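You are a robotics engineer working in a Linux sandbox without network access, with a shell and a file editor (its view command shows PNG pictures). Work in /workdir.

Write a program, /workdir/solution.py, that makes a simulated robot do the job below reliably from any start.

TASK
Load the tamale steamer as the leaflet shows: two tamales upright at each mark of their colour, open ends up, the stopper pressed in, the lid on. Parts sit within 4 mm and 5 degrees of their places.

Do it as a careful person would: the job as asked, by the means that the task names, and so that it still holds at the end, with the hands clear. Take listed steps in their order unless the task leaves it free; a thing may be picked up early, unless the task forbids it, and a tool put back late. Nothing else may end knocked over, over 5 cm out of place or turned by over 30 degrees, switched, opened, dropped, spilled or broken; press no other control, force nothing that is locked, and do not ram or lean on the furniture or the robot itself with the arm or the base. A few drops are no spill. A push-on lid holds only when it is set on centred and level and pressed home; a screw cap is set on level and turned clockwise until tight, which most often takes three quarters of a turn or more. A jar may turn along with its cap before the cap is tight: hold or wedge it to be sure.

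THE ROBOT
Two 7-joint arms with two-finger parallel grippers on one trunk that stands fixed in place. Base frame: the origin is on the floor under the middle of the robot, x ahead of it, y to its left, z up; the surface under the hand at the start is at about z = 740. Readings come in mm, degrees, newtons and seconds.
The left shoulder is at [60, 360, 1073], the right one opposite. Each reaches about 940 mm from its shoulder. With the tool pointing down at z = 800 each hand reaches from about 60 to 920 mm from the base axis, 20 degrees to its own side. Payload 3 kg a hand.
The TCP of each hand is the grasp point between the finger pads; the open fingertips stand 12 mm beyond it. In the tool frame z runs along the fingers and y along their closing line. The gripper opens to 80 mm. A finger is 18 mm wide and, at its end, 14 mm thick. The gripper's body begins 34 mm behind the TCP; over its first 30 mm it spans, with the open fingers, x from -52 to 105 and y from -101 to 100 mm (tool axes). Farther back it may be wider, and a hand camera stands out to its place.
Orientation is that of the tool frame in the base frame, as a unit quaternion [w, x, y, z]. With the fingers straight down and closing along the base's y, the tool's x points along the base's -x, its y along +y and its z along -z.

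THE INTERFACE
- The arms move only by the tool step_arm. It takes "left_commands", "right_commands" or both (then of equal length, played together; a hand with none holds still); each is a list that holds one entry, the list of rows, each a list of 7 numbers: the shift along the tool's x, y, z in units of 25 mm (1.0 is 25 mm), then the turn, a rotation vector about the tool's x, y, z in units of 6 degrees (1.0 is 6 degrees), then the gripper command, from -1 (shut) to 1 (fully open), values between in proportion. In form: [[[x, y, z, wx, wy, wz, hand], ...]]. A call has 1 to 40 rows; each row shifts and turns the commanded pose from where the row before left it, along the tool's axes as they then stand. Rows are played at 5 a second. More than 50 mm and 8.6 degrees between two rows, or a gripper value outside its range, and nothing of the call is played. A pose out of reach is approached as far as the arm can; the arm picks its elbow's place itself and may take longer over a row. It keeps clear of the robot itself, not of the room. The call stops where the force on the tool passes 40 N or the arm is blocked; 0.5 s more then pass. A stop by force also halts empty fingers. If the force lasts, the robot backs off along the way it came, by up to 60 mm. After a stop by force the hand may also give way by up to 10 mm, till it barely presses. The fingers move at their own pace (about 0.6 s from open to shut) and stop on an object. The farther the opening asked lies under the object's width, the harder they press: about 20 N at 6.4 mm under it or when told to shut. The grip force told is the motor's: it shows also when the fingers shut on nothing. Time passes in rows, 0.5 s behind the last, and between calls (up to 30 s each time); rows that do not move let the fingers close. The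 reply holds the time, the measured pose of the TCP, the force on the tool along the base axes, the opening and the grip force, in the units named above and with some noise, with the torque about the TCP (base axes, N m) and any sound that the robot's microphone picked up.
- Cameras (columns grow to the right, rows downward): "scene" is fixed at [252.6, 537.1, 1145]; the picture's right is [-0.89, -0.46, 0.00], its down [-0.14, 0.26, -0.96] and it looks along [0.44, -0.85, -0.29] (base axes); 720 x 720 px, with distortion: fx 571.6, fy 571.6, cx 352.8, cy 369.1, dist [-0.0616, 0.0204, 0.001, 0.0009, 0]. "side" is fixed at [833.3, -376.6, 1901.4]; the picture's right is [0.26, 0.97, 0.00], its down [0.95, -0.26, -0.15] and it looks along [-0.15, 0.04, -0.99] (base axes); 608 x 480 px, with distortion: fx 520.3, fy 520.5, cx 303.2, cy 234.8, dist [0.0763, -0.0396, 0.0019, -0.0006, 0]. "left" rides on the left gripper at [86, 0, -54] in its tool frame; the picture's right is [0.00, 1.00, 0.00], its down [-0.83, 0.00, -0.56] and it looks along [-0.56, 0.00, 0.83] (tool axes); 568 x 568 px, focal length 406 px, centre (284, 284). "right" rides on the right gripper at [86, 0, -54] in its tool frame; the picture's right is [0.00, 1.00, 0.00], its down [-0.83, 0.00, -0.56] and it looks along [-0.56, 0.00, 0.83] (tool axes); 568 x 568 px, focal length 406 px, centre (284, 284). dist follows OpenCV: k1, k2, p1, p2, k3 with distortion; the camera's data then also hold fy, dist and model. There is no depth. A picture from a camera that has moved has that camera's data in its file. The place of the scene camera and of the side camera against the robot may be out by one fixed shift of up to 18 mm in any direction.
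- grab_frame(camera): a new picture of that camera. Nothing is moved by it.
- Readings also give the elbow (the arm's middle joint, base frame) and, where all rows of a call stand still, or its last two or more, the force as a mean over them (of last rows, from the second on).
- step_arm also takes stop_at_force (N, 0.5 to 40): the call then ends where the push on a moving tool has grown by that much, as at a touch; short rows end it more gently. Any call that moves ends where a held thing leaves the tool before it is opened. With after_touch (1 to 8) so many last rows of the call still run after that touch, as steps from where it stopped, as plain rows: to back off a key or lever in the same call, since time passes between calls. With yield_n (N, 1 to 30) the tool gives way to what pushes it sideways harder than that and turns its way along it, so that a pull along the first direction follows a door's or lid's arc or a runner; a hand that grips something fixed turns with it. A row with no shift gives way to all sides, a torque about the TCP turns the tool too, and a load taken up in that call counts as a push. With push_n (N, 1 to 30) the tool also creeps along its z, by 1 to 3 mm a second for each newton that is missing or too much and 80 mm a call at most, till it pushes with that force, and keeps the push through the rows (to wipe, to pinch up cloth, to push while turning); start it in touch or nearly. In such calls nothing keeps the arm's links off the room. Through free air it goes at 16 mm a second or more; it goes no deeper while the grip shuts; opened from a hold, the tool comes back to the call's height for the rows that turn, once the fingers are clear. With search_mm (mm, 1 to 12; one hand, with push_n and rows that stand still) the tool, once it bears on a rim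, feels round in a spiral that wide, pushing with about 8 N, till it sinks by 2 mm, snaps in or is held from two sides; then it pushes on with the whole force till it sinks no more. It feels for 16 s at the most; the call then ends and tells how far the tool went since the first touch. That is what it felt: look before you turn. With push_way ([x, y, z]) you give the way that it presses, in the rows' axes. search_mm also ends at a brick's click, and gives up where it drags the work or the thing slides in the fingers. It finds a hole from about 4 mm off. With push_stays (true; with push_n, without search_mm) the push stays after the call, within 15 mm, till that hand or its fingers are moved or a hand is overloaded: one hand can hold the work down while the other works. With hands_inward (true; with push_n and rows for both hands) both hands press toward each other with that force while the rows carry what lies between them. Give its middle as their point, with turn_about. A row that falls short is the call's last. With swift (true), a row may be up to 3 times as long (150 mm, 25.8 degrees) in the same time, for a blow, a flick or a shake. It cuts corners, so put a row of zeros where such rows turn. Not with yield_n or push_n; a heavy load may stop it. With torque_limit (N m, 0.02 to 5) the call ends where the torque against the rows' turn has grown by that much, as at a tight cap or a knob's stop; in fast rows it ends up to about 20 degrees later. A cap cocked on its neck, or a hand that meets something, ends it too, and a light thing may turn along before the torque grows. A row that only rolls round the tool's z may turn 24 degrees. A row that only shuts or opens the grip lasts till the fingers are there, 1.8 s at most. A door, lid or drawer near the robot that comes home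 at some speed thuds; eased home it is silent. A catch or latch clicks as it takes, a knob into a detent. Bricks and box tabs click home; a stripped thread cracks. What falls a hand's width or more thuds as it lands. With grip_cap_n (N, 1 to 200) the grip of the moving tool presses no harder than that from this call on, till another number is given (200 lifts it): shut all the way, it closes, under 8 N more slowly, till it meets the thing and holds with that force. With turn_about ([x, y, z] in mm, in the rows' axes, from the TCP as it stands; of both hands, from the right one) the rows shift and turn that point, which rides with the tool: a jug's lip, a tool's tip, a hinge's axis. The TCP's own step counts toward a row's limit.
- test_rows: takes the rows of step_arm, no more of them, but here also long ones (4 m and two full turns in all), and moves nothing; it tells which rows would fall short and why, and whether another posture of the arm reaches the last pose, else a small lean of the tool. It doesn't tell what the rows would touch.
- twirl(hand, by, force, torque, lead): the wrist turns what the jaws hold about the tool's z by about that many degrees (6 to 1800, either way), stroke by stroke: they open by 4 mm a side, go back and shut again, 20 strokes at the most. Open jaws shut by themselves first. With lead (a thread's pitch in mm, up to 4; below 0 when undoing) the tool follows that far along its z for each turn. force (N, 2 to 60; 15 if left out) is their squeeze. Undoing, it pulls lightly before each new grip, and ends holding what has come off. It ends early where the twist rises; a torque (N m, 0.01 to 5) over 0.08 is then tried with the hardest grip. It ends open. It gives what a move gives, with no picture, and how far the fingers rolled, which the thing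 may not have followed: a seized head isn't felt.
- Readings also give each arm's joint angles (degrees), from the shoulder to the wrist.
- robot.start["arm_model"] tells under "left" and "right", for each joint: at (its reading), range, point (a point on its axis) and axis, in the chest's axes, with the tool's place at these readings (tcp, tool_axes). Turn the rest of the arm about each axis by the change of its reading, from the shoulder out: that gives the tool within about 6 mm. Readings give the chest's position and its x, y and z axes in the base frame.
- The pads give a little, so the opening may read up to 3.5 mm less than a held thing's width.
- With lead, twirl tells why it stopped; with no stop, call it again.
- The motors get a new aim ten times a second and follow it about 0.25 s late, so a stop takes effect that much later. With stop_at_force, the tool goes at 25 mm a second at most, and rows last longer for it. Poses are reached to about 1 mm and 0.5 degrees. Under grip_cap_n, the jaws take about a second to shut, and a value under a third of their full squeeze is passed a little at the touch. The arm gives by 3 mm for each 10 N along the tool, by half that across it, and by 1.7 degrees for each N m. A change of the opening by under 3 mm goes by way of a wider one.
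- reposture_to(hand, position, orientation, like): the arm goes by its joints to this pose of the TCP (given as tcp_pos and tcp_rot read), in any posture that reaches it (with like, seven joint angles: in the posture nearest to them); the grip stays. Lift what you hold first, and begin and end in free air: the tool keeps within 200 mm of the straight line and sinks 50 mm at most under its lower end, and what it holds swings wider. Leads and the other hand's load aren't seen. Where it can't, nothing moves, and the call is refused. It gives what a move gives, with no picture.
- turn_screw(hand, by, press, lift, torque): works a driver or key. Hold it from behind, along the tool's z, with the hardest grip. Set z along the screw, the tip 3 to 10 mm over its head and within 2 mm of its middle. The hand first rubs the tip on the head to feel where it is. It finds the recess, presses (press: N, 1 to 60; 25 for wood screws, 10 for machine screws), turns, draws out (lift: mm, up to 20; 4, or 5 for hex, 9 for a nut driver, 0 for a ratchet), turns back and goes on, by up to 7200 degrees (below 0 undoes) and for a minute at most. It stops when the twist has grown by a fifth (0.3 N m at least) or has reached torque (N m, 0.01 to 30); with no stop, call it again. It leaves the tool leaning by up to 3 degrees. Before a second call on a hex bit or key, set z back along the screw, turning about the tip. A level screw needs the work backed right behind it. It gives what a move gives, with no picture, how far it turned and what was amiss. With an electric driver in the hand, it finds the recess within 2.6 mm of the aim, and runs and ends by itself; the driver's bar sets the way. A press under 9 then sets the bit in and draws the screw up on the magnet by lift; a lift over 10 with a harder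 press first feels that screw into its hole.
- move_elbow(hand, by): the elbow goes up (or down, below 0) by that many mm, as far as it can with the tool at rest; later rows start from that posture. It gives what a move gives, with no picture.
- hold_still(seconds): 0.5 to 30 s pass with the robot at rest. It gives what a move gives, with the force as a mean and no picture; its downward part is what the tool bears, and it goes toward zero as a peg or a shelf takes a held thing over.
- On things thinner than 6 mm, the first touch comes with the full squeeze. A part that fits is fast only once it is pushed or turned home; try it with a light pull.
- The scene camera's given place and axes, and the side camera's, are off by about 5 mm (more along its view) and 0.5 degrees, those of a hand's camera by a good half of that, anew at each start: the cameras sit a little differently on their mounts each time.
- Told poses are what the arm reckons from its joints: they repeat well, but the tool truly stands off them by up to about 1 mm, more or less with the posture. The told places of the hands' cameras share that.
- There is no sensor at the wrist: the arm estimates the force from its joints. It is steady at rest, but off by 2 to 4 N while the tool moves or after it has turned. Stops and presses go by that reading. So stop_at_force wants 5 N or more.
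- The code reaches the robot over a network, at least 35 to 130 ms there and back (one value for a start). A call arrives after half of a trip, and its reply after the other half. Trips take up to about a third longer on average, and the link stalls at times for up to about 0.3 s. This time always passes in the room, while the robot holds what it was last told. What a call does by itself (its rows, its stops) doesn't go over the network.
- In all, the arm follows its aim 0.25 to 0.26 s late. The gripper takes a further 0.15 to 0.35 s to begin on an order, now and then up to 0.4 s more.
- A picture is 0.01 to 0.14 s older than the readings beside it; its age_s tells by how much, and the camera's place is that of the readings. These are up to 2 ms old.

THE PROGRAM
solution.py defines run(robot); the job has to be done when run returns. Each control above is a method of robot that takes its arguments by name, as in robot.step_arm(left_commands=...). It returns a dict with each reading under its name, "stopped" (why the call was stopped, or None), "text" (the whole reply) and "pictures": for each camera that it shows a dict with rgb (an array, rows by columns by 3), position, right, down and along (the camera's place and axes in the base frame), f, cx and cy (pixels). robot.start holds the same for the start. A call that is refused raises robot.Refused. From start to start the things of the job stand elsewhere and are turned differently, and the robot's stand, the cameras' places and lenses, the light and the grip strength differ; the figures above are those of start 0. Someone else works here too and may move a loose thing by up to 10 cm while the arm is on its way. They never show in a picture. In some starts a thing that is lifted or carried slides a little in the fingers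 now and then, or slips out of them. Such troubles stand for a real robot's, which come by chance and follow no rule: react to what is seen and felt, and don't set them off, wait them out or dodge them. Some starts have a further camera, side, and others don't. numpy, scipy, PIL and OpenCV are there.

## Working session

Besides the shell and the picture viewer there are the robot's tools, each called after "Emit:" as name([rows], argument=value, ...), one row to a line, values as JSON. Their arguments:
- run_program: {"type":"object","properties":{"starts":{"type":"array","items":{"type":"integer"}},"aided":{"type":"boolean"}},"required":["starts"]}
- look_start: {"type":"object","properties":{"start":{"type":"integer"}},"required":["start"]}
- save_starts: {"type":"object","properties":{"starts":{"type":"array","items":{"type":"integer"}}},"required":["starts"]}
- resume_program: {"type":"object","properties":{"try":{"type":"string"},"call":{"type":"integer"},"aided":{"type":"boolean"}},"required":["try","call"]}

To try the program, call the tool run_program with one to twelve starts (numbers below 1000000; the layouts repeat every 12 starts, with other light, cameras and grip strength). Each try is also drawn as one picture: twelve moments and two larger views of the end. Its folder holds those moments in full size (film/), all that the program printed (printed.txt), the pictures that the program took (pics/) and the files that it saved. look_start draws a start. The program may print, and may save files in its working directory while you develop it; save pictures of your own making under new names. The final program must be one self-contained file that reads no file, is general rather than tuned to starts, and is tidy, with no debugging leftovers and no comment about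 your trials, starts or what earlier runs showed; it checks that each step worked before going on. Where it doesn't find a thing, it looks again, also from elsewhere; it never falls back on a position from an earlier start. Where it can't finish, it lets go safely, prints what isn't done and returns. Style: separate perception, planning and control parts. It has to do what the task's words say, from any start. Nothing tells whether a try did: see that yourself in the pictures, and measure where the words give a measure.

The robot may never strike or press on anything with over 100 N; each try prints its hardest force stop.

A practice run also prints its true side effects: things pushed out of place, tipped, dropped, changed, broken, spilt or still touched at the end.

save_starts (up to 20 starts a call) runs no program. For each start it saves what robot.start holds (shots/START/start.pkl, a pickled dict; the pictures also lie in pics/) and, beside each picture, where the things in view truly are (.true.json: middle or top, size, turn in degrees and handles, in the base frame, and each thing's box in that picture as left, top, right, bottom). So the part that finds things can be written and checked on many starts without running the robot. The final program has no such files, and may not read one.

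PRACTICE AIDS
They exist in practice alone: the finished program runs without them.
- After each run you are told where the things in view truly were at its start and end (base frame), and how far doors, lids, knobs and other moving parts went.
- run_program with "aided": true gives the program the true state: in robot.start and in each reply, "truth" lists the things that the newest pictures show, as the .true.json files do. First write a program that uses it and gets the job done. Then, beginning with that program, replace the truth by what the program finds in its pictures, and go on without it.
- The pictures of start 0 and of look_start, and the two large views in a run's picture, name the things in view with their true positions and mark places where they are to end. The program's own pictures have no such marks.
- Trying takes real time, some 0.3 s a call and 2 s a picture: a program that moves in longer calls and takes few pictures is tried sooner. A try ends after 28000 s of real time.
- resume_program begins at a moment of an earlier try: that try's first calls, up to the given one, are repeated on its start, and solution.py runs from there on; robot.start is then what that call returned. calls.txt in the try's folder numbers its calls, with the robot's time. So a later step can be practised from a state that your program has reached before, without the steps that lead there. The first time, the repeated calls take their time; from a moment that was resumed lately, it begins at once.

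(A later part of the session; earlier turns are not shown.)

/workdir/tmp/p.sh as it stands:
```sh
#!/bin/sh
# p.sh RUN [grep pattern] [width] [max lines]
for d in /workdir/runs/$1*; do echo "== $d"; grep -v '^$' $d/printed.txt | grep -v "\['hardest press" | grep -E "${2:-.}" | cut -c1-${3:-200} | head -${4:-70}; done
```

Emit:
run_program(starts=[300,301,303,304,306,6022], aided=true)

```text
start 300: the program ran to its end; ended at 384 s after 194 calls; force stops 0; side effects: none; picture: runs/048_start300/film.png
truly, at the start (base frame, mm): steaming rack middle [652.0, -23.0, 769.0], turned -86.0 degrees; wide divider middle [744.0, 98.0, 788.0], turned 2.0 degrees; narrow divider middle [742.0, 146.0, 788.0], turned 2.0 degrees; banana leaf tamale middle [611.0, -501.0, 760.0], turned -107.0 degrees; banana leaf tamale middle [711.0, -613.0, 760.0], turned -111.0 degrees; corn husk tamale middle [589.0, -568.0, 760.0], turned -108.0 degrees; corn husk tamale middle [543.0, -700.0, 760.0], turned -110.0 degrees; banana leaf tamale middle [566.0, -632.0, 760.0], turned -107.0 degrees; banana leaf tamale middle [666.0, -743.0, 760.0], turned -111.0 degrees; corn husk tamale middle [734.0, -545.0, 760.0], turned -108.0 degrees; corn husk tamale middle [688.0, -677.0, 760.0], turned -110.0 degrees; steamer lid middle [897.0, -59.0, 766.0], turned -92.0 degrees; filler stopper middle [481.0, -144.0, 754.0], turned 4.0 degrees; divider holder middle [743.0, 122.0, 751.0], turned 2.0 degrees; cone strainer middle [160.0, -695.0, 765.0], turned -180.0 degrees; steamer pot middle [747.0, -290.0, 820.0], turned -90.0 degrees
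truly, at the end (base frame, mm): steaming rack middle [765.0, -290.0, 773.0], turned 33.0 degrees; wide divider middle [764.0, -290.0, 816.0], turned -90.0 degrees; narrow divider middle [742.0, 146.0, 788.0], turned 2.0 degrees; banana leaf tamale middle [500.0, -59.0, 792.0], turned 156.0 degrees; banana leaf tamale middle [711.0, -613.0, 760.0], turned -111.0 degrees; corn husk tamale middle [589.0, -568.0, 760.0], turned -108.0 degrees; corn husk tamale middle [543.0, -700.0, 760.0], turned -110.0 degrees; banana leaf tamale middle [566.0, -632.0, 760.0], turned -107.0 degrees; banana leaf tamale middle [666.0, -743.0, 760.0], turned -111.0 degrees; corn husk tamale middle [734.0, -545.0, 760.0], turned -108.0 degrees; corn husk tamale middle [688.0, -677.0, 760.0], turned -110.0 degrees; steamer lid middle [897.0, -59.0, 766.0], turned -92.0 degrees; filler stopper middle [481.0, -144.0, 754.0], turned 4.0 degrees; crank nut middle [545.0, 330.0, 748.0], turned -90.0 degrees; corn hopper middle [650.0, 320.0, 767.0], turned -90.0 degrees

start 301: the program ran to its end; ended at 341 s after 163 calls; force stops 0; side effects: none; picture: runs/048_start301/film.png
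truly, at the start (base frame, mm): steaming rack middle [504.0, -83.0, 769.0], turned 167.0 degrees; wide divider middle [804.0, 154.0, 788.0], turned 12.0 degrees; narrow divider middle [794.0, 201.0, 788.0], turned 12.0 degrees; banana leaf tamale middle [616.0, -446.0, 760.0], turned -104.0 degrees; banana leaf tamale middle [721.0, -552.0, 760.0], turned -108.0 degrees; corn husk tamale middle [597.0, -513.0, 760.0], turned -105.0 degrees; corn husk tamale middle [559.0, -648.0, 760.0], turned -107.0 degrees; banana leaf tamale middle [578.0, -579.0, 760.0], turned -104.0 degrees; banana leaf tamale middle [684.0, -684.0, 760.0], turned -108.0 degrees; corn husk tamale middle [741.0, -483.0, 760.0], turned -105.0 degrees; corn husk tamale middle [703.0, -617.0, 760.0], turned -107.0 degrees; steamer lid middle [872.0, -7.0, 766.0], turned -93.0 degrees; filler stopper middle [476.0, -312.0, 754.0], turned 87.0 degrees; steamer pot middle [747.0, -240.0, 820.0], turned -90.0 degrees; tamale tray middle [649.0, -565.0, 746.0], turned -106.0 degrees; divider holder middle [799.0, 177.0, 751.0], turned 12.0 degrees
truly, at the end (base frame, mm): steaming rack middle [766.0, -248.0, 773.0], turned 177.0 degrees; wide divider middle [804.0, 154.0, 788.0], turned 12.0 degrees; narrow divider middle [794.0, 201.0, 788.0], turned 12.0 degrees; banana leaf tamale middle [501.0, -61.0, 792.0], turned 155.0 degrees; banana leaf tamale middle [721.0, -552.0, 760.0], turned -108.0 degrees; corn husk tamale middle [597.0, -513.0, 760.0], turned -105.0 degrees; corn husk tamale middle [559.0, -648.0, 760.0], turned -107.0 degrees; banana leaf tamale middle [578.0, -579.0, 760.0], turned -104.0 degrees; banana leaf tamale middle [684.0, -684.0, 760.0], turned -108.0 degrees;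 corn husk tamale middle [741.0, -483.0, 760.0], turned -105.0 degrees; corn husk tamale middle [703.0, -617.0, 760.0], turned -107.0 degrees; steamer lid middle [872.0, -7.0, 766.0], turned -93.0 degrees; filler stopper middle [476.0, -312.0, 754.0], turned 87.0 degrees; crank nut middle [545.0, 380.0, 748.0], turned -90.0 degrees; mill crank middle [547.0, 493.0, 777.0], turned -87.0 degrees; corn hopper middle [650.0, 370.0, 767.0], turned -90.0 degrees

start 303: the program ran to its end; ended at 331 s after 160 calls; force stops 0; side effects: none; picture: runs/048_start303/film.png
truly, at the start (base frame, mm): steaming rack middle [656.0, 22.0, 769.0], turned -88.0 degrees; wide divider middle [696.0, 153.0, 788.0], turned -3.0 degrees; narrow divider middle [699.0, 201.0, 788.0], turned -3.0 degrees; banana leaf tamale middle [609.0, -452.0, 760.0], turned -100.0 degrees; banana leaf tamale middle [721.0, -551.0, 760.0], turned -104.0 degrees; corn husk tamale middle [595.0, -521.0, 760.0], turned -101.0 degrees; corn husk tamale middle [566.0, -657.0, 760.0], turned -103.0 degrees; banana leaf tamale middle [581.0, -587.0, 760.0], turned -100.0 degrees; banana leaf tamale middle [693.0, -686.0, 760.0], turned -104.0 degrees; corn husk tamale middle [736.0, -480.0, 760.0], turned -101.0 degrees; corn husk tamale middle [707.0, -617.0, 760.0], turned -103.0 degrees; steamer lid middle [872.0, -5.0, 766.0], turned -95.0 degrees; filler stopper middle [515.0, -203.0, 754.0], turned -104.0 degrees; divider holder middle [697.0, 177.0, 751.0], turned -3.0 degrees; steamer pot middle [747.0, -240.0, 820.0], turned -90.0 degrees
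truly, at the end (base frame, mm): steaming rack middle [766.0, -239.0, 773.0], turned -79.0 degrees; wide divider middle [765.0, -239.0, 816.0], turned -90.0 degrees; narrow divider middle [699.0, 202.0, 788.0], turned -3.0 degrees; banana leaf tamale middle [501.0, -60.0, 792.0], turned 155.0 degrees; banana leaf tamale middle [721.0, -551.0, 760.0], turned -104.0 degrees; corn husk tamale middle [595.0, -521.0, 760.0], turned -101.0 degrees; corn husk tamale middle [566.0, -657.0, 760.0], turned -103.0 degrees; banana leaf tamale middle [581.0, -587.0, 760.0], turned -100.0 degrees; banana leaf tamale middle [693.0, -686.0, 760.0], turned -104.0 degrees; corn husk tamale middle [736.0, -481.0, 760.0], turned -101.0 degrees; corn husk tamale middle [707.0, -617.0, 760.0], turned -103.0 degrees; steamer lid middle [872.0, -5.0, 766.0], turned -95.0 degrees; filler stopper middle [515.0, -203.0, 754.0], turned -104.0 degrees; crank nut middle [545.0, 380.0, 748.0], turned -90.0 degrees; mill crank middle [547.0, 493.0, 777.0], turned -87.0 degrees; corn hopper middle [650.0, 370.0, 767.0], turned -90.0 degrees

start 304: the program ran to its end; ended at 333 s after 155 calls; force stops 0; side effects: none; picture: runs/048_start304/film.png
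truly, at the start (base frame, mm): steaming rack middle [655.0, -5.0, 769.0], turned -90.0 degrees; wide divider middle [708.0, 138.0, 788.0], turned 16.0 degrees; narrow divider middle [695.0, 185.0, 788.0], turned 16.0 degrees; banana leaf tamale middle [595.0, -448.0, 760.0], turned -103.0 degrees; banana leaf tamale middle [702.0, -552.0, 760.0], turned -107.0 degrees; corn husk tamale middle [577.0, -516.0, 760.0], turned -104.0 degrees; corn husk tamale middle [542.0, -651.0, 760.0], turned -106.0 degrees; banana leaf tamale middle [560.0, -582.0, 760.0], turned -103.0 degrees; banana leaf tamale middle [667.0, -685.0, 760.0], turned -107.0 degrees; corn husk tamale middle [721.0, -482.0, 760.0], turned -104.0 degrees; corn husk tamale middle [685.0, -618.0, 760.0], turned -106.0 degrees; steamer lid middle [891.0, -18.0, 766.0], turned -89.0 degrees; filler stopper middle [584.0, -160.0, 754.0], turned 157.0 degrees; tamale tray middle [630.0, -566.0, 746.0], turned -105.0 degrees
truly, at the end (base frame, mm): steaming rack middle [764.0, -247.0, 773.0], turned -80.0 degrees; wide divider middle [708.0, 138.0, 788.0], turned 16.0 degrees; narrow divider middle [695.0, 185.0, 788.0], turned 16.0 degrees; banana leaf tamale middle [499.0, -59.0, 792.0], turned 155.0 degrees; banana leaf tamale middle [702.0, -552.0, 760.0], turned -107.0 degrees; corn husk tamale middle [577.0, -516.0, 760.0], turned -104.0 degrees; corn husk tamale middle [542.0, -651.0, 760.0], turned -106.0 degrees; banana leaf tamale middle [560.0, -582.0, 760.0], turned -103.0 degrees; banana leaf tamale middle [667.0, -685.0, 760.0], turned -107.0 degrees; corn husk tamale middle [721.0, -482.0, 760.0], turned -104.0 degrees; corn husk tamale middle [685.0, -618.0, 760.0], turned -106.0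 degrees; steamer lid middle [891.0, -18.0, 766.0], turned -89.0 degrees; filler stopper middle [584.0, -160.0, 754.0], turned 157.0 degrees; crank nut middle [545.0, 380.0, 748.0], turned -90.0 degrees; mill crank middle [547.0, 493.0, 777.0], turned -87.0 degrees; corn hopper middle [650.0, 370.0, 767.0], turned -90.0 degrees

start 306: the program ran to its end; ended at 330 s after 157 calls; force stops 0; side effects: none; picture: runs/048_start306/film.png
truly, at the start (base frame, mm): steaming rack middle [441.0, -23.0, 769.0], turned 9.0 degrees; wide divider middle [777.0, 141.0, 788.0], turned -5.0 degrees; narrow divider middle [781.0, 189.0, 788.0], turned -5.0 degrees; banana leaf tamale middle [621.0, -455.0, 760.0], turned -115.0 degrees; banana leaf tamale middle [704.0, -578.0, 760.0], turned -119.0 degrees; corn husk tamale middle [590.0, -517.0, 760.0], turned -116.0 degrees; corn husk tamale middle [526.0, -642.0, 760.0], turned -118.0 degrees; banana leaf tamale middle [559.0, -578.0, 760.0], turned -115.0 degrees; banana leaf tamale middle [642.0, -701.0, 760.0], turned -119.0 degrees; corn husk tamale middle [737.0, -514.0, 760.0], turned -116.0 degrees; corn husk tamale middle [674.0, -639.0, 760.0], turned -118.0 degrees; steamer lid middle [833.0, 1.0, 766.0], turned -88.0 degrees; filler stopper middle [549.0, -209.0, 754.0], turned 165.0 degrees; cone strainer middle [160.0, -645.0, 765.0], turned -180.0 degrees
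truly, at the end (base frame, mm): steaming rack middle [757.0, -241.0, 773.0], turned 18.0 degrees; wide divider middle [777.0, 141.0, 788.0], turned -5.0 degrees; narrow divider middle [781.0, 189.0, 788.0], turned -5.0 degrees; banana leaf tamale middle [500.0, -60.0, 792.0], turned 154.0 degrees; banana leaf tamale middle [704.0, -578.0, 760.0], turned -119.0 degrees; corn husk tamale middle [590.0, -517.0, 760.0], turned -116.0 degrees; corn husk tamale middle [526.0, -642.0, 760.0], turned -118.0 degrees; banana leaf tamale middle [559.0, -578.0, 760.0], turned -115.0 degrees; banana leaf tamale middle [642.0, -701.0, 760.0], turned -119.0 degrees; corn husk tamale middle [737.0, -514.0, 760.0], turned -116.0 degrees; corn husk tamale middle [674.0, -639.0, 760.0], turned -118.0 degrees; steamer lid middle [833.0, 1.0, 766.0], turned -88.0 degrees; filler stopper middle [549.0, -209.0, 754.0], turned 165.0 degrees; crank nut middle [545.0, 380.0, 748.0], turned -90.0 degrees; mill crank middle [547.0, 493.0, 777.0], turned -87.0 degrees; corn hopper middle [650.0, 370.0, 767.0], turned -90.0 degrees

start 6022: the program ran to its end; ended at 330 s after 161 calls; force stops 0; side effects: none; picture: runs/048_start6022/film.png
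truly, at the start (base frame, mm): steaming rack middle [434.0, -112.0, 769.0], turned -22.0 degrees; wide divider middle [789.0, 161.0, 788.0], turned 25.0 degrees; narrow divider middle [769.0, 205.0, 788.0], turned 25.0 degrees; banana leaf tamale middle [610.0, -431.0, 760.0], turned -87.0 degrees; banana leaf tamale middle [741.0, -502.0, 760.0], turned -91.0 degrees; corn husk tamale middle [611.0, -501.0, 760.0], turned -88.0 degrees; corn husk tamale middle [613.0, -641.0, 760.0], turned -90.0 degrees; banana leaf tamale middle [612.0, -569.0, 760.0], turned -87.0 degrees; banana leaf tamale middle [743.0, -640.0, 760.0], turned -91.0 degrees; corn husk tamale middle [740.0, -430.0, 760.0], turned -88.0 degrees; corn husk tamale middle [742.0, -570.0, 760.0], turned -90.0 degrees; steamer lid middle [861.0, -11.0, 766.0], turned -86.0 degrees; filler stopper middle [586.0, -175.0, 754.0], turned 82.0 degrees; tamale tray middle [676.0, -536.0, 746.0], turned -89.0 degrees; steamer pot middle [747.0, -240.0, 820.0], turned -90.0 degrees; cone strainer middle [160.0, -645.0, 765.0], turned -180.0 degrees
truly, at the end (base frame, mm): steaming rack middle [764.0, -248.0, 773.0], turned -12.0 degrees; wide divider middle [789.0, 161.0, 788.0], turned 25.0 degrees; narrow divider middle [769.0, 205.0, 788.0], turned 25.0 degrees; banana leaf tamale middle [500.0, -61.0, 792.0], turned 156.0 degrees; banana leaf tamale middle [741.0, -502.0, 760.0], turned -91.0 degrees; corn husk tamale middle [611.0, -501.0, 760.0], turned -88.0 degrees; corn husk tamale middle [613.0, -641.0, 760.0], turned -90.0 degrees; banana leaf tamale middle [612.0, -569.0, 760.0], turned -87.0 degrees; banana leaf tamale middle [743.0, -640.0, 760.0], turned -91.0 degrees; corn husk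 tamale middle [740.0, -430.0, 760.0], turned -88.0 degrees; corn husk tamale middle [742.0, -570.0, 760.0], turned -90.0 degrees; steamer lid middle [861.0, -11.0, 766.0], turned -86.0 degrees; filler stopper middle [586.0, -175.0, 754.0], turned 82.0 degrees; crank nut middle [545.0, 380.0, 748.0], turned -90.0 degrees; mill crank middle [547.0, 493.0, 777.0], turned -87.0 degrees; corn hopper middle [650.0, 370.0, 767.0], turned -90.0 degrees
```

```bash
cd /workdir && tmp/p.sh 048 . 200 | grep -v "Not in place"
```

```text
== /workdir/runs/048_start300
  [17 38] pot [ 765.6 -290.8  741.8] -0.1 [-1.2 -1.2 -2.2  0.2 -0.  -0.1] dict_values([[135, 315], [45, 225]]) []
  [17 38] STEP rack 1 
Loading the rack: the pot isn't where it was.
  [44 91] locate rack [500.6  20.6 770.7] yaw 106 tilt 0.5 err [ 0.6 -0.4  1.7] (23.0 0) score 1.00
  [57 114] grip rack [ 765.7 -289.6  952.1] yaw 117 tilt 0.8 err [ 0.7 -0.6  1.1] (34.0 1) [-0.4 -0.  57.6] sup 0.81
  [66 133] judge rack True [-0.9 -1.   0. ] [0. 0. 0.] sup 1.00 pot [ 764.9 -290.4  741.4] -0.1  0.0 err [-0.  -0.4  1.4] (33.0 0)
  [66 133] RACK False True whole sup 0.90 h 7.3 tilt 1.2 share 1.00 [[764.0, -291.0, 773.0]]
Loading the rack: it doesn't sit in its place.
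  [68 140] STEP banana leaf tamale 6 
  [109 222] SHOVE [ 4.9  1.2 -0. ]
  [129 259] judge rack False [4.1 0.1 0. ] [0. 0. 0.] sup 1.00 pot [ 765.  -290.6  741.3] -0.1  0.0 err [ 0.1 -0.5  1.3] (33.0 0)
  [129 259] RACK False True whole sup 0.89 h 9.8 tilt 2.6 share 1.00 [[769.0, -290.0, 773.0]]
Loading the banana leaf tamale: the rack is still off centre.
  [135 271] locate banana [501.4 -60.3 794.7] yaw 155 tilt 0.6 err [ 1.4 -0.3  2.7] (156.0 0) score 0.83
  [143 284] NUDGE [-10.1  -0.3   0. ]
  [145 288] grip banana [ 799.4 -288.8  972.5] yaw 92 tilt 0.5 err [ 0.4 -0.8  1.5] (92.0 0) [ 0.1  0.3 50.3] sup 0.76
  [158 315] RACK True False whole sup 0.80 h 3.8 tilt 1.5 share 1.00 [[766.0, -290.0, 773.0]]
  [158 315] STEP wide divider 2 
  [192 378] judge wide d True [-1.   0.7  0. ] [0. 0. 0.] sup 0.93 pot [ 764.1 -290.2  741.3] -0.2  0.0 err [-0.6 -1.2  1.3] (-90.0 0)
== /workdir/runs/048_start301
  [17 39] pot [ 765.  -239.2  741.6] 0.3 [-1.1  2.2 -1.6  0.  -0.1 -0.2] dict_values([[135, 315], [45, 225]]) []
  [17 39] STEP rack 1 
  [42 82] judge rack True [-0.7  0.3  0. ] [0. 0. 0.] sup 1.00 pot [ 764.7 -238.7  741.2] 0.2  0.0 err [-0.   0.6  1.2] (177.0 0)
  [42 82] RACK False True whole sup 0.86 h 7.1 tilt 1.2 share 1.00 [[764.0, -239.0, 773.0]]
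Loading the rack: it doesn't sit in its place.
  [44 88] STEP banana leaf tamale 6 
  [88 170] SHOVE [ 0.8 -9.2 -0. ]
  [105 206] judge rack False [ 0.2 -2.8 15.1] [-0.7  0.  -0. ] sup 0.57 pot [ 764.8 -238.5  741.3] 0.3  0.0 ERR [-1.9  9.7  1.3] (177.0 0)
  [105 206] RACK False False whole sup 0.57 h 15.1 tilt 0.7 share 0.85 [[766.0, -248.0, 773.0]]
Loading the banana leaf tamale: the rack is still off centre.
  [107 212] STEP rack 1 1
  [109 216] judge rack False [ 0.3 -2.5 15.9] [ 0.7 -0.6  0. ] sup 0.61 pot [ 764.7 -238.7  741. ] 0.2  0.9 ERR [-1.3  6.5 16.9] (177.0 0)
  [109 216] RACK False False whole sup 0.61 h 15.9 tilt 0.9 share 1.00 [[766.0, -248.0, 773.0]]
  [113 227] locate rack [ 765.6 -248.1  774.2] yaw 1 tilt 0.0 err [-0.4 -0.1  1.2] (177.0 0) score 0.99
  [113 227] neighbour rack [ 765.6 -248.1  774.2] yaw 1 tilt 0.0 err [-0.4 -0.1  1.2] (177.0 0)
Loading the rack: it lies in the pot where no hand can grip it.
  [116 234] judge rack False [ 0.3 -1.9  7.5] [ 6.1  0.3 -0. ] sup 0.41 pot [ 764.8 -238.5  741.1] 0.2  0.0 err [-0.4 -0.1  1.2] (177.0 0)
  [116 234] RACK False False whole sup 0.41 h 7.5 tilt 6.1 share 1.00 [[766.0, -248.0, 773.0]]
  [120 242] locate rack [ 765.8 -248.3  774.3] yaw 0 tilt 0.0 err [-0.2 -0.3  1.3] (177.0 0) score 0.99
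  [120 242] neighbour rack [ 765.8 -248.3  774.3] yaw 0 tilt 0.0 err [-0.2 -0.3  1.3] (177.0 0)
Loading the rack: it lies in the pot where no hand can grip it.
  [123 251] judge rack False [ 0.3 -3.  15.9] [-0.6 -0.6 -0. ] sup 0.63 pot [ 764.7 -238.4  741. ] 0.2  0.9 ERR [-1.3  6.8 16.9] (177.0 0)
  [123 251] RACK False False whole sup 0.63 h 15.9 tilt 0.9 share 0.90 [[766.0, -248.0, 773.0]]
  [127 261] locate rack [ 765.7 -248.1  774.5] yaw 1 tilt 0.0 err [-0.3 -0.1  1.5] (177.0 0) score 0.99
  [127 261] neighbour rack [ 765.7 -248.1  774.5] yaw 1 tilt 0.0 err [-0.3 -0.1  1.5] (177.0 0)
Loading the rack: it lies in the pot where no hand can grip it.
  [130 268] judge rack False [ 0.4 -2.3  7.5] [ 7.9 -1.3  0. ] sup 0.42 pot [ 764.7 -238.5  741.1] 0.2  0.0 err [-0.3 -0.1  1.5] (177.0 0)
  [130 268] RACK False False whole sup 0.42 h 7.5 tilt 8.0 share 1.00 [[766.0, -248.0, 773.0]]
  [134 276] locate rack [ 765.9 -248.2  774.3] yaw 1 tilt 0.0 err [-0.1 -0.2  1.3] (177.0 0) score 1.00
  [134 276] neighbour rack [ 765.9 -248.2  774.3] yaw 1 tilt 0.0 err [-0.1 -0.2  1.3] (177.0 0)
Loading the rack: it lies in the pot where no hand can grip it.
  [137 283] judge rack False [ 0.2 -1.9  7.7] [ 6.   0.3 -0. ] sup 0.48 pot [ 764.7 -238.6  741. ] 0.2  0.0 err [-0.1 -0.2  1.3] (177.0 0)
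  [137 283] RACK False False whole sup 0.48 h 7.7 tilt 6.0 share 1.00 [[766.0, -248.0, 773.0]]
  [141 292] locate rack [ 765.4 -248.1  774.5] yaw 0 tilt 0.0 err [-0.6 -0.1  1.5] (177.0 0) score 0.98
  [141 292] neighbour rack [ 765.4 -248.1  774.5] yaw 0 tilt 0.0 err [-0.6 -0.1  1.5] (177.0 0)
Loading the rack: it lies in the pot where no hand can grip it.
  [144 298] judge rack False [ 0.5 -1.8 10.8] [-2.  -0.9  0. ] sup 0.58 pot [ 764.8 -238.6  740.9] 0.2  0.0 err [-0.6 -0.1  1.5] (177.0 0)
  [144 298] RACK False False whole sup 0.58 h 10.8 tilt 2.2 share 0.61 [[766.0, -248.0, 773.0]]
  [148 307] locate rack [ 765.6 -248.   774.4] yaw 1 tilt 0.0 err [-0.4  0.   1.4] (177.0 0) score 0.99
  [148 307] neighbour rack [ 765.6 -248.   774.4] yaw 1 tilt 0.0 err [-0.4  0.   1.4] (177.0 0)
Loading the rack: it lies in the pot where no hand can grip it.
  [151 314] judge rack False [ 0.5 -2.2  8. ] [ 7.6 -0.5 -0. ] sup 0.44 pot [ 764.9 -238.6  741. ] 0.3  0.0 err [-0.4  0.   1.4] (177.0 0)
  [151 314] RACK False False whole sup 0.44 h 8.0 tilt 7.6 share 1.00 [[766.0, -248.0, 773.0]]
  [155 323] locate rack [ 765.6 -247.9  774.3] yaw 0 tilt 0.0 err [-0.4  0.1  1.3] (177.0 0) score 1.00
  [155 323] neighbour rack [ 765.6 -247.9  774.3] yaw 0 tilt 0.0 err [-0.4  0.1  1.3] (177.0 0)
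Loading the rack: it lies in the pot where no hand can grip it.
  [158 330] judge rack False [ 0.5 -3.3 15.6] [-2.  -2.5 -0. ] sup 0.61 pot [ 764.7 -238.7  741. ] 0.2  0.0 err [-0.4  0.1  1.3] (177.0 0)
  [158 330] RACK False False whole sup 0.61 h 15.6 tilt 3.2 share 0.71 [[766.0, -248.0, 773.0]]
  [162 338] locate rack [ 765.9 -248.2  774.4] yaw 5 tilt 0.0 err [-0.1 -0.2  1.4] (177.0 0) score 0.99
  [162 338] neighbour rack [ 765.9 -248.2  774.4] yaw 5 tilt 0.0 err [-0.1 -0.2  1.4] (177.0 0)
Loading the rack: it lies in the pot where no hand can grip it.
== /workdir/runs/048_start303
  [17 39] pot [ 765.1 -239.6  741.1] 0.1 [ 1.5  3.1 -1.4 -0.  -0.1  0.1] dict_values([[135, 315], [45, 225]]) []
  [17 39] STEP rack 1 
  [40 82] judge rack True [-0.1 -1.6  0. ] [0. 0. 0.] sup 1.00 pot [ 764.5 -238.9  740.8] 0.0  0.0 err [-0.5  0.5  0.8] (-79.0 0)
  [40 82] RACK False True whole sup 0.92 h 7.0 tilt 1.4 share 1.00 [[765.0, -241.0, 773.0]]
Loading the rack: it doesn't sit in its place.
  [42 88] STEP banana leaf tamale 6 
  [83 171] SHOVE [ 6.8  1.1 -0. ]
  [99 205] judge rack False [ 7.2 -0.7  0. ] [0. 0. 0.] sup 1.00 pot [ 764.7 -239.   741.1] 0.0  0.0 err [-0.1  0.4  1.1] (-79.0 0)
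  [99 205] RACK False True whole sup 0.64 h 6.7 tilt 2.2 share 0.93 [[772.0, -240.0, 773.0]]
Loading the banana leaf tamale: the rack is still off centre.
  [105 218] locate banana [500.4 -61.1 793.9] yaw 155 tilt 0.3 err [ 0.4 -0.1  1.9] (155.0 0) score 0.84
  [109 226] NUDGE [-13.1   1.2   0. ]
  [111 230] grip banana [ 800.6 -242.9  974.2] yaw 84 tilt 0.4 err [-0.4  0.1  2.2] (85.0 1) [-0.4 -0.4 50.6] sup 0.84
  [126 261] RACK True False whole sup 0.89 h 7.0 tilt 1.5 share 1.00 [[766.0, -240.0, 773.0]]
  [126 261] STEP wide divider 2 
  [158 325] judge wide d True [-0.1 -0.4 -0.1] [ 0.  0. -0.] sup 0.96 pot [ 764.6 -239.   740.7] 0.0  0.0 err [ 0.  -0.1  0.5] (-90.0 0)
== /workdir/runs/048_start304
  [18 37] pot [ 765.6 -240.1  740.9] -0.0 [-3.  -0.5  3.2  0.3  0.4  0.2] dict_values([[135, 315], [45, 225]]) []
  [18 37] STEP rack 1 
  [31 60] confirm [-1.  -0.6  1.8] sup 0.70
  [41 78] judge rack True [ 0.1 -0.6  0. ] [0. 0. 0.] sup 1.00 pot [ 765.3 -239.9  740.9] -0.0  0.0 err [ 0.3 -0.5  0.9] (-80.0 0)
  [41 78] RACK False True whole sup 0.83 h 6.5 tilt 0.7 share 1.00 [[765.0, -240.0, 773.0]]
Loading the rack: it doesn't sit in its place.
  [43 83] STEP banana leaf tamale 7 
  [80 158] SHOVE [-1.  -6.9 -0. ]
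  [96 192] judge rack False [ 0.7 -3.  13.7] [-1.2 -2.3  0. ] sup 0.66 pot [ 765.4 -239.6  740.8] -0.0  2.6 ERR [ 0.9  5.1 14.4] (-80.0 0)
  [96 192] RACK False False whole sup 0.66 h 13.7 tilt 2.6 share 0.95 [[764.0, -247.0, 773.0]]
Loading the banana leaf tamale: the rack is still off centre.
  [98 198] STEP rack 1 1
  [100 202] judge rack False [ 0.3 -2.8 13.6] [-0.2 -0.6 -0. ] sup 0.68 pot [ 765.3 -239.5  740.8] -0.0  0.6 ERR [ 1.2  4.8 14.4] (-80.0 0)
  [100 202] RACK False False whole sup 0.68 h 13.6 tilt 0.6 share 1.00 [[764.0, -247.0, 773.0]]
  [104 212] locate rack [ 764.6 -247.5  772.8] yaw -1 tilt 0.0 err [ 0.6 -0.5 -0.2] (-80.0 0) score 0.99
  [104 212] neighbour rack [ 764.6 -247.5  772.8] yaw -1 tilt 0.0 err [ 0.6 -0.5 -0.2] (-80.0 0)
Loading the rack: it lies in the pot where no hand can grip it.
  [107 219] judge rack False [ 0.4 -3.  13.6] [-2.5 -2.3 -0. ] sup 0.65 pot [ 765.3 -239.7  740.8] -0.0  0.0 err [ 0.6 -0.5 -0.2] (-80.0 0)
  [107 219] RACK False False whole sup 0.65 h 13.6 tilt 3.4 share 0.80 [[764.0, -247.0, 773.0]]
  [111 228] locate rack [ 764.4 -247.5  773.1] yaw 1 tilt 0.0 err [ 0.4 -0.5  0.1] (-80.0 0) score 0.99
  [111 228] neighbour rack [ 764.4 -247.5  773.1] yaw 1 tilt 0.0 err [ 0.4 -0.5  0.1] (-80.0 0)
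Loading the rack: it lies in the pot where no hand can grip it.
  [114 234] judge rack False [ 0.5 -2.7 13.9] [ 0.3 -2.3  0. ] sup 0.64 pot [ 765.3 -239.9  740.8] -0.0  2.4 ERR [ 0.6  4.2 14.6] (-80.0 0)
  [114 234] RACK False False whole sup 0.64 h 13.9 tilt 2.4 share 1.00 [[764.0, -247.0, 773.0]]
  [118 244] locate rack [ 764.7 -247.4  772.8] yaw 2 tilt 0.0 err [ 0.7 -0.4 -0.2] (-80.0 0) score 0.99
  [118 244] neighbour rack [ 764.7 -247.4  772.8] yaw 2 tilt 0.0 err [ 0.7 -0.4 -0.2] (-80.0 0)
Loading the rack: it lies in the pot where no hand can grip it.
  [121 251] judge rack False [ 0.5 -2.9 13.6] [-0.7 -2.2 -0. ] sup 0.66 pot [ 765.3 -239.7  740.8] -0.0  2.4 ERR [ 0.7  4.8 14.4] (-80.0 0)
  [121 251] RACK False False whole sup 0.66 h 13.6 tilt 2.4 share 1.00 [[764.0, -247.0, 773.0]]
  [125 261] locate rack [ 764.8 -247.4  772.8] yaw 1 tilt 0.0 err [ 0.8 -0.4 -0.2] (-80.0 0) score 0.99
  [125 261] neighbour rack [ 764.8 -247.4  772.8] yaw 1 tilt 0.0 err [ 0.8 -0.4 -0.2] (-80.0 0)
Loading the rack: it lies in the pot where no hand can grip it.
  [129 270] judge rack False [ 0.9 -3.2 11.8] [-4.2 -5.   0. ] sup 0.74 pot [ 765.3 -239.6  740.8] -0.0  0.0 err [ 0.8 -0.4 -0.2] (-80.0 0)
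  [129 270] RACK False False whole sup 0.74 h 11.8 tilt 6.6 share 0.62 [[764.0, -247.0, 773.0]]
  [133 278] locate rack [ 764.6 -247.4  773.1] yaw 1 tilt 0.0 err [ 0.6 -0.4  0.1] (-80.0 0) score 0.98
  [133 278] neighbour rack [ 764.6 -247.4  773.1] yaw 1 tilt 0.0 err [ 0.6 -0.4  0.1] (-80.0 0)
Loading the rack: it lies in the pot where no hand can grip it.
  [136 286] judge rack False [ 0.5 -2.8 13.8] [-0.5 -1.9 -0. ] sup 0.67 pot [ 765.3 -239.9  741. ] -0.0  1.9 ERR [ 0.9  4.6 14.7] (-80.0 0)
  [136 286] RACK False False whole sup 0.67 h 13.8 tilt 1.9 share 1.00 [[764.0, -247.0, 773.0]]
  [140 297] locate rack [ 764.5 -247.3  772.9] yaw -1 tilt 0.0 err [ 0.5 -0.3 -0.1] (-80.0 0) score 1.00
  [140 297] neighbour rack [ 764.5 -247.3  772.9] yaw -1 tilt 0.0 err [ 0.5 -0.3 -0.1] (-80.0 0)
Loading the rack: it lies in the pot where no hand can grip it.
  [143 303] judge rack False [ 0.5 -2.8 13.7] [ 0.  -2.1 -0. ] sup 0.65 pot [ 765.4 -239.7  740.9] -0.0  2.1 ERR [ 0.8  4.5 14.5] (-80.0 0)
  [143 303] RACK False False whole sup 0.65 h 13.7 tilt 2.1 share 1.00 [[764.0, -247.0, 773.0]]
  [147 313] locate rack [ 764.5 -247.6  773. ] yaw 5 tilt 0.0 err [ 0.5 -0.6  0. ] (-80.0 0) score 1.00
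  [147 313] neighbour rack [ 764.5 -247.6  773. ] yaw 5 tilt 0.0 err [ 0.5 -0.6  0. ] (-80.0 0)
Loading the rack: it lies in the pot where no hand can grip it.
  [150 320] judge rack False [ 0.3 -2.8 13.7] [ 0.1 -0.6 -0. ] sup 0.64 pot [ 765.4 -239.7  740.8] -0.0  0.6 ERR [ 1.4  4.5 14.5] (-80.0 0)
  [150 320] RACK False False whole sup 0.64 h 13.7 tilt 0.6 share 1.00 [[764.0, -247.0, 773.0]]
  [154 330] locate rack [ 764.5 -247.4  772.8] yaw -3 tilt 0.0 err [ 0.5 -0.4 -0.2] (-80.0 0) score 0.99
  [154 330] neighbour rack [ 764.5 -247.4  772.8] yaw -3 tilt 0.0 err [ 0.5 -0.4 -0.2] (-80.0 0)
Loading the rack: it lies in the pot where no hand can grip it.
== /workdir/runs/048_start306
  [18 38] pot [ 765.2 -240.1  741.1] 0.1 [-0.3 -0.7  0.   0.3 -0.  -0.1] dict_values([[135, 315], [45, 225]]) []
  [18 38] STEP rack 1 
  [40 79] judge rack True [0.6 0.4 0. ] [0. 0. 0.] sup 1.00 pot [ 765.  -239.5  741.1] 0.1  0.0 err [-0.4 -0.1  1.1] (18.0 0)
  [40 79] RACK False True whole sup 0.79 h 6.7 tilt 1.0 share 1.00 [[766.0, -239.0, 773.0]]
Loading the rack: it doesn't sit in its place.
  [43 87] STEP banana leaf tamale 7 
  [85 168] SHOVE [-7.  -1.3 -0. ]
  [99 198] judge rack False [ 0.1 -0.4  7.1] [ 0.   0.8 -0. ] sup 0.62 pot [ 765.2 -239.7  741.4] 0.1  0.0 ERR [8.7 1.7 1.4] (18.0 0)
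  [99 198] RACK False False whole sup 0.62 h 7.1 tilt 0.8 share 0.59 [[757.0, -241.0, 773.0]]
Loading the banana leaf tamale: the rack is still off centre.
  [101 203] STEP rack 1 1
  [103 208] judge rack False [-2.  -0.5  7.9] [ 2.1 -8.8  0. ] sup 0.45 pot [ 765.1 -239.5  741.2] 0.1  0.0 ERR [8.7 1.7 1.4] (18.0 0)
  [103 208] RACK False False whole sup 0.45 h 7.9 tilt 9.0 share 1.00 [[757.0, -241.0, 773.0]]
  [107 216] locate rack [ 757.8 -240.9  773.6] yaw 5 tilt 0.0 err [0.8 0.1 0.6] (18.0 0) score 0.99
  [107 216] neighbour rack [ 757.8 -240.9  773.6] yaw 5 tilt 0.0 err [0.8 0.1 0.6] (18.0 0)
Loading the rack: it lies in the pot where no hand can grip it.
  [110 225] judge rack False [-2.7 -0.   9.7] [3.6 3.6 0. ] sup 0.78 pot [ 765.1 -239.5  741. ] 0.1  0.0 err [0.8 0.1 0.6] (18.0 0)
  [110 225] RACK False False whole sup 0.78 h 9.7 tilt 5.1 share 0.65 [[757.0, -241.0, 773.0]]
  [114 233] locate rack [ 757.7 -241.1  773.6] yaw 2 tilt 0.0 err [ 0.7 -0.1  0.6] (18.0 0) score 0.99
  [114 233] neighbour rack [ 757.7 -241.1  773.6] yaw 2 tilt 0.0 err [ 0.7 -0.1  0.6] (18.0 0)
Loading the rack: it lies in the pot where no hand can grip it.
  [117 240] judge rack False [0.1 0.2 7.6] [3.3 0.2 0. ] sup 0.63 pot [ 765.2 -239.5  741. ] 0.1  0.0 err [ 0.7 -0.1  0.6] (18.0 0)
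  [117 240] RACK False False whole sup 0.63 h 7.6 tilt 3.3 share 0.64 [[757.0, -241.0, 773.0]]
  [121 249] locate rack [ 757.6 -241.1  773.8] yaw 2 tilt 0.0 err [ 0.6 -0.1  0.8] (18.0 0) score 0.98
  [121 249] neighbour rack [ 757.6 -241.1  773.8] yaw 2 tilt 0.0 err [ 0.6 -0.1  0.8] (18.0 0)
Loading the rack: it lies in the pot where no hand can grip it.
  [124 256] judge rack False [ 0.3 -0.3  6.6] [ 0.7  0.  -0. ] sup 0.62 pot [ 765.1 -239.4  741.2] 0.1  0.0 err [ 0.6 -0.1  0.8] (18.0 0)
  [124 256] RACK False False whole sup 0.62 h 6.6 tilt 0.7 share 0.68 [[757.0, -241.0, 773.0]]
  [128 264] locate rack [ 757.3 -241.1  774.1] yaw 1 tilt 0.0 err [ 0.3 -0.1  1.1] (18.0 0) score 0.99
  [128 264] neighbour rack [ 757.3 -241.1  774.1] yaw 1 tilt 0.0 err [ 0.3 -0.1  1.1] (18.0 0)
Loading the rack: it lies in the pot where no hand can grip it.
  [131 271] judge rack False [-2.1 -0.4  7.5] [ 2.4 -8.9 -0. ] sup 0.49 pot [ 765.1 -239.5  741.2] 0.1  0.0 err [ 0.3 -0.1  1.1] (18.0 0)
  [131 271] RACK False False whole sup 0.49 h 7.5 tilt 9.2 share 1.00 [[757.0, -241.0, 773.0]]
  [135 280] locate rack [ 757.7 -241.   773.5] yaw -0 tilt 0.0 err [ 0.7 -0.   0.5] (18.0 0) score 0.99
  [135 280] neighbour rack [ 757.7 -241.   773.5] yaw -0 tilt 0.0 err [ 0.7 -0.   0.5] (18.0 0)
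Loading the rack: it lies in the pot where no hand can grip it.
  [138 287] judge rack False [-1.9 -0.6  8.6] [ 0.9 -9.9  0. ] sup 0.46 pot [ 765.  -239.8  741.2] 0.1  0.0 err [ 0.7 -0.   0.5] (18.0 0)
  [138 287] RACK False False whole sup 0.46 h 8.6 tilt 9.9 share 1.00 [[757.0, -241.0, 773.0]]
  [142 295] locate rack [ 757.7 -241.   773.5] yaw 0 tilt 0.0 err [0.7 0.  0.5] (18.0 0) score 0.99
  [142 295] neighbour rack [ 757.7 -241.   773.5] yaw 0 tilt 0.0 err [0.7 0.  0.5] (18.0 0)
Loading the rack: it lies in the pot where no hand can grip it.
  [145 304] judge rack False [-2.9 -0.9 13. ] [-1.6  5.3  0. ] sup 0.68 pot [ 765.1 -239.7  741.1] 0.1  0.0 err [0.7 0.  0.5] (18.0 0)
  [145 304] RACK False False whole sup 0.68 h 13.0 tilt 5.5 share 0.54 [[757.0, -241.0, 773.0]]
  [149 312] locate rack [ 757.4 -241.2  773.9] yaw 0 tilt 0.0 err [ 0.4 -0.2  0.9] (18.0 0) score 1.00
  [149 312] neighbour rack [ 757.4 -241.2  773.9] yaw 0 tilt 0.0 err [ 0.4 -0.2  0.9] (18.0 0)
Loading the rack: it lies in the pot where no hand can grip it.
  [152 319] judge rack False [-1.8 -0.6  8.3] [ 0.3  0.8 -0. ] sup 0.60 pot [ 765.1 -239.6  741. ] 0.0  0.0 err [ 0.4 -0.2  0.9] (18.0 0)
  [152 319] RACK False False whole sup 0.60 h 8.3 tilt 0.8 share 0.85 [[757.0, -241.0, 773.0]]
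  [156 328] locate rack [ 757.8 -241.   773.7] yaw 1 tilt 0.0 err [ 0.8 -0.   0.7] (18.0 0) score 0.98
  [156 328] neighbour rack [ 757.8 -241.   773.7] yaw 1 tilt 0.0 err [ 0.8 -0.   0.7] (18.0 0)
Loading the rack: it lies in the pot where no hand can grip it.
== /workdir/runs/048_start6022
  [18 38] pot [ 764.9 -240.1  740.5] 0.1 [-0.9  2.9  0.5  0.2 -0.2  0.1] dict_values([[135, 315], [45, 225]]) []
  [18 38] STEP rack 1 
  [42 81] judge rack True [-0.2  0.2  0. ] [0. 0. 0.] sup 1.00 pot [ 764.8 -239.5  740.6] 0.1  0.0 err [-0.4 -0.3  0.6] (-12.0 0)
  [42 81] RACK False True whole sup 0.82 h 6.7 tilt 0.5 share 1.00 [[765.0, -239.0, 773.0]]
Loading the rack: it doesn't sit in its place.
  [44 86] STEP banana leaf tamale 7 
  [83 160] SHOVE [-0.8 -7.8 -0. ]
  [103 198] judge rack False [-0.1 -1.9  9.4] [ 9.2 -1.  -0. ] sup 0.39 pot [ 764.7 -239.4  740.4] 0.1  0.0 ERR [0.5 8.8 0.4] (-12.0 0)
  [103 198] RACK False False whole sup 0.39 h 9.4 tilt 9.3 share 1.00 [[764.0, -248.0, 773.0]]
Loading the banana leaf tamale: the rack is still off centre.
  [105 203] STEP rack 1 1
  [107 208] judge rack False [-0.2 -2.8 16. ] [-0.5 -0.4 -0. ] sup 0.61 pot [ 764.5 -239.3  740.5] 0.0  0.6 ERR [ 0.2  6.1 16.6] (-12.0 0)
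  [107 208] RACK False False whole sup 0.61 h 16.0 tilt 0.6 share 0.96 [[764.0, -248.0, 773.0]]
  [111 218] locate rack [ 764.3 -248.6  772.9] yaw -1 tilt 0.0 err [ 0.3 -0.6 -0.1] (-12.0 0) score 0.99
  [111 218] neighbour rack [ 764.3 -248.6  772.9] yaw -1 tilt 0.0 err [ 0.3 -0.6 -0.1] (-12.0 0)
Loading the rack: it lies in the pot where no hand can grip it.
  [114 225] judge rack False [-0.1 -2.5  8.8] [ 9.4 -1.3 -0. ] sup 0.42 pot [ 764.8 -239.2  740.4] 0.0  0.0 err [ 0.3 -0.6 -0.1] (-12.0 0)
  [114 225] RACK False False whole sup 0.42 h 8.8 tilt 9.5 share 1.00 [[764.0, -248.0, 773.0]]
  [118 234] locate rack [ 764.1 -248.7  773.1] yaw 0 tilt 0.0 err [ 0.1 -0.7  0.1] (-12.0 0) score 0.99
  [118 234] neighbour rack [ 764.1 -248.7  773.1] yaw 0 tilt 0.0 err [ 0.1 -0.7  0.1] (-12.0 0)
Loading the rack: it lies in the pot where no hand can grip it.
  [121 240] judge rack False [ 1.6 -3.1 18.4] [ -2.4 -13.8   0. ] sup 0.80 pot [ 764.7 -239.5  740.6] 0.1  0.0 err [ 0.1 -0.7  0.1] (-12.0 0)
  [121 240] RACK False False whole sup 0.80 h 18.4 tilt 14.0 share 0.35 [[764.0, -248.0, 773.0]]
  [125 249] locate rack [ 764.  -248.5  773.4] yaw 0 tilt 0.0 err [ 0.  -0.5  0.4] (-12.0 0) score 0.99
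  [125 249] neighbour rack [ 764.  -248.5  773.4] yaw 0 tilt 0.0 err [ 0.  -0.5  0.4] (-12.0 0)
Loading the rack: it lies in the pot where no hand can grip it.
  [128 256] judge rack False [-0.2 -1.2  8.1] [ 9.8 -0.9 -0. ] sup 0.37 pot [ 764.9 -239.4  740.5] 0.1  0.0 err [ 0.  -0.5  0.4] (-12.0 0)
  [128 256] RACK False False whole sup 0.37 h 8.1 tilt 9.8 share 1.00 [[764.0, -248.0, 773.0]]
  [132 264] locate rack [ 764.3 -248.5  773. ] yaw 1 tilt 0.0 err [ 0.3 -0.5  0. ] (-12.0 0) score 1.00
  [132 264] neighbour rack [ 764.3 -248.5  773. ] yaw 1 tilt 0.0 err [ 0.3 -0.5  0. ] (-12.0 0)
Loading the rack: it lies in the pot where no hand can grip it.
  [135 272] judge rack False [-0.3 -4.   8.9] [ 3.7 -0.3 -0. ] sup 0.50 pot [ 764.8 -239.3  740.6] 0.0  0.0 err [ 0.3 -0.5  0. ] (-12.0 0)
  [135 272] RACK False False whole sup 0.50 h 8.9 tilt 3.7 share 1.00 [[764.0, -248.0, 773.0]]
  [139 280] locate rack [ 764.2 -248.6  773.1] yaw 1 tilt 0.0 err [ 0.2 -0.6  0.1] (-12.0 0) score 1.00
  [139 280] neighbour rack [ 764.2 -248.6  773.1] yaw 1 tilt 0.0 err [ 0.2 -0.6  0.1] (-12.0 0)
Loading the rack: it lies in the pot where no hand can grip it.
  [142 287] judge rack False [-0.3 -3.1 15.4] [-2.4  2.  -0. ] sup 0.64 pot [ 764.5 -239.5  740.6] 0.0  0.0 err [ 0.2 -0.6  0.1] (-12.0 0)
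  [142 287] RACK False False whole sup 0.64 h 15.4 tilt 3.1 share 0.68 [[764.0, -248.0, 773.0]]
  [146 296] locate rack [ 763.9 -248.7  773.5] yaw -0 tilt 0.0 err [-0.1 -0.7  0.5] (-12.0 0) score 1.00
  [146 296] neighbour rack [ 763.9 -248.7  773.5] yaw -0 tilt 0.0 err [-0.1 -0.7  0.5] (-12.0 0)
Loading the rack: it lies in the pot where no hand can grip it.
  [149 302] judge rack False [-0.5 -2.6  8.1] [ 8.7 -0.5 -0. ] sup 0.41 pot [ 764.7 -239.2  740.4] 0.1  0.0 err [-0.1 -0.7  0.5] (-12.0 0)
  [149 302] RACK False False whole sup 0.41 h 8.1 tilt 8.7 share 1.00 [[764.0, -248.0, 773.0]]
  [153 311] locate rack [ 764.1 -248.7  773.3] yaw 1 tilt 0.0 err [ 0.1 -0.7  0.3] (-12.0 0) score 0.99
  [153 311] neighbour rack [ 764.1 -248.7  773.3] yaw 1 tilt 0.0 err [ 0.1 -0.7  0.3] (-12.0 0)
Loading the rack: it lies in the pot where no hand can grip it.
  [156 318] judge rack False [ 0.2 -1.  11. ] [ 0.7 -1.1  0. ] sup 0.51 pot [ 764.5 -239.3  740.6] 0.1  0.0 err [ 0.1 -0.7  0.3] (-12.0 0)
  [156 318] RACK False False whole sup 0.51 h 11.0 tilt 1.3 share 0.86 [[764.0, -248.0, 773.0]]
  [160 327] locate rack [ 764.1 -248.6  773.3] yaw 1 tilt 0.0 err [ 0.1 -0.6  0.3] (-12.0 0) score 0.99
  [160 327] neighbour rack [ 764.1 -248.6  773.3] yaw 1 tilt 0.0 err [ 0.1 -0.6  0.3] (-12.0 0)
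Loading the rack: it lies in the pot where no hand can grip it.
```

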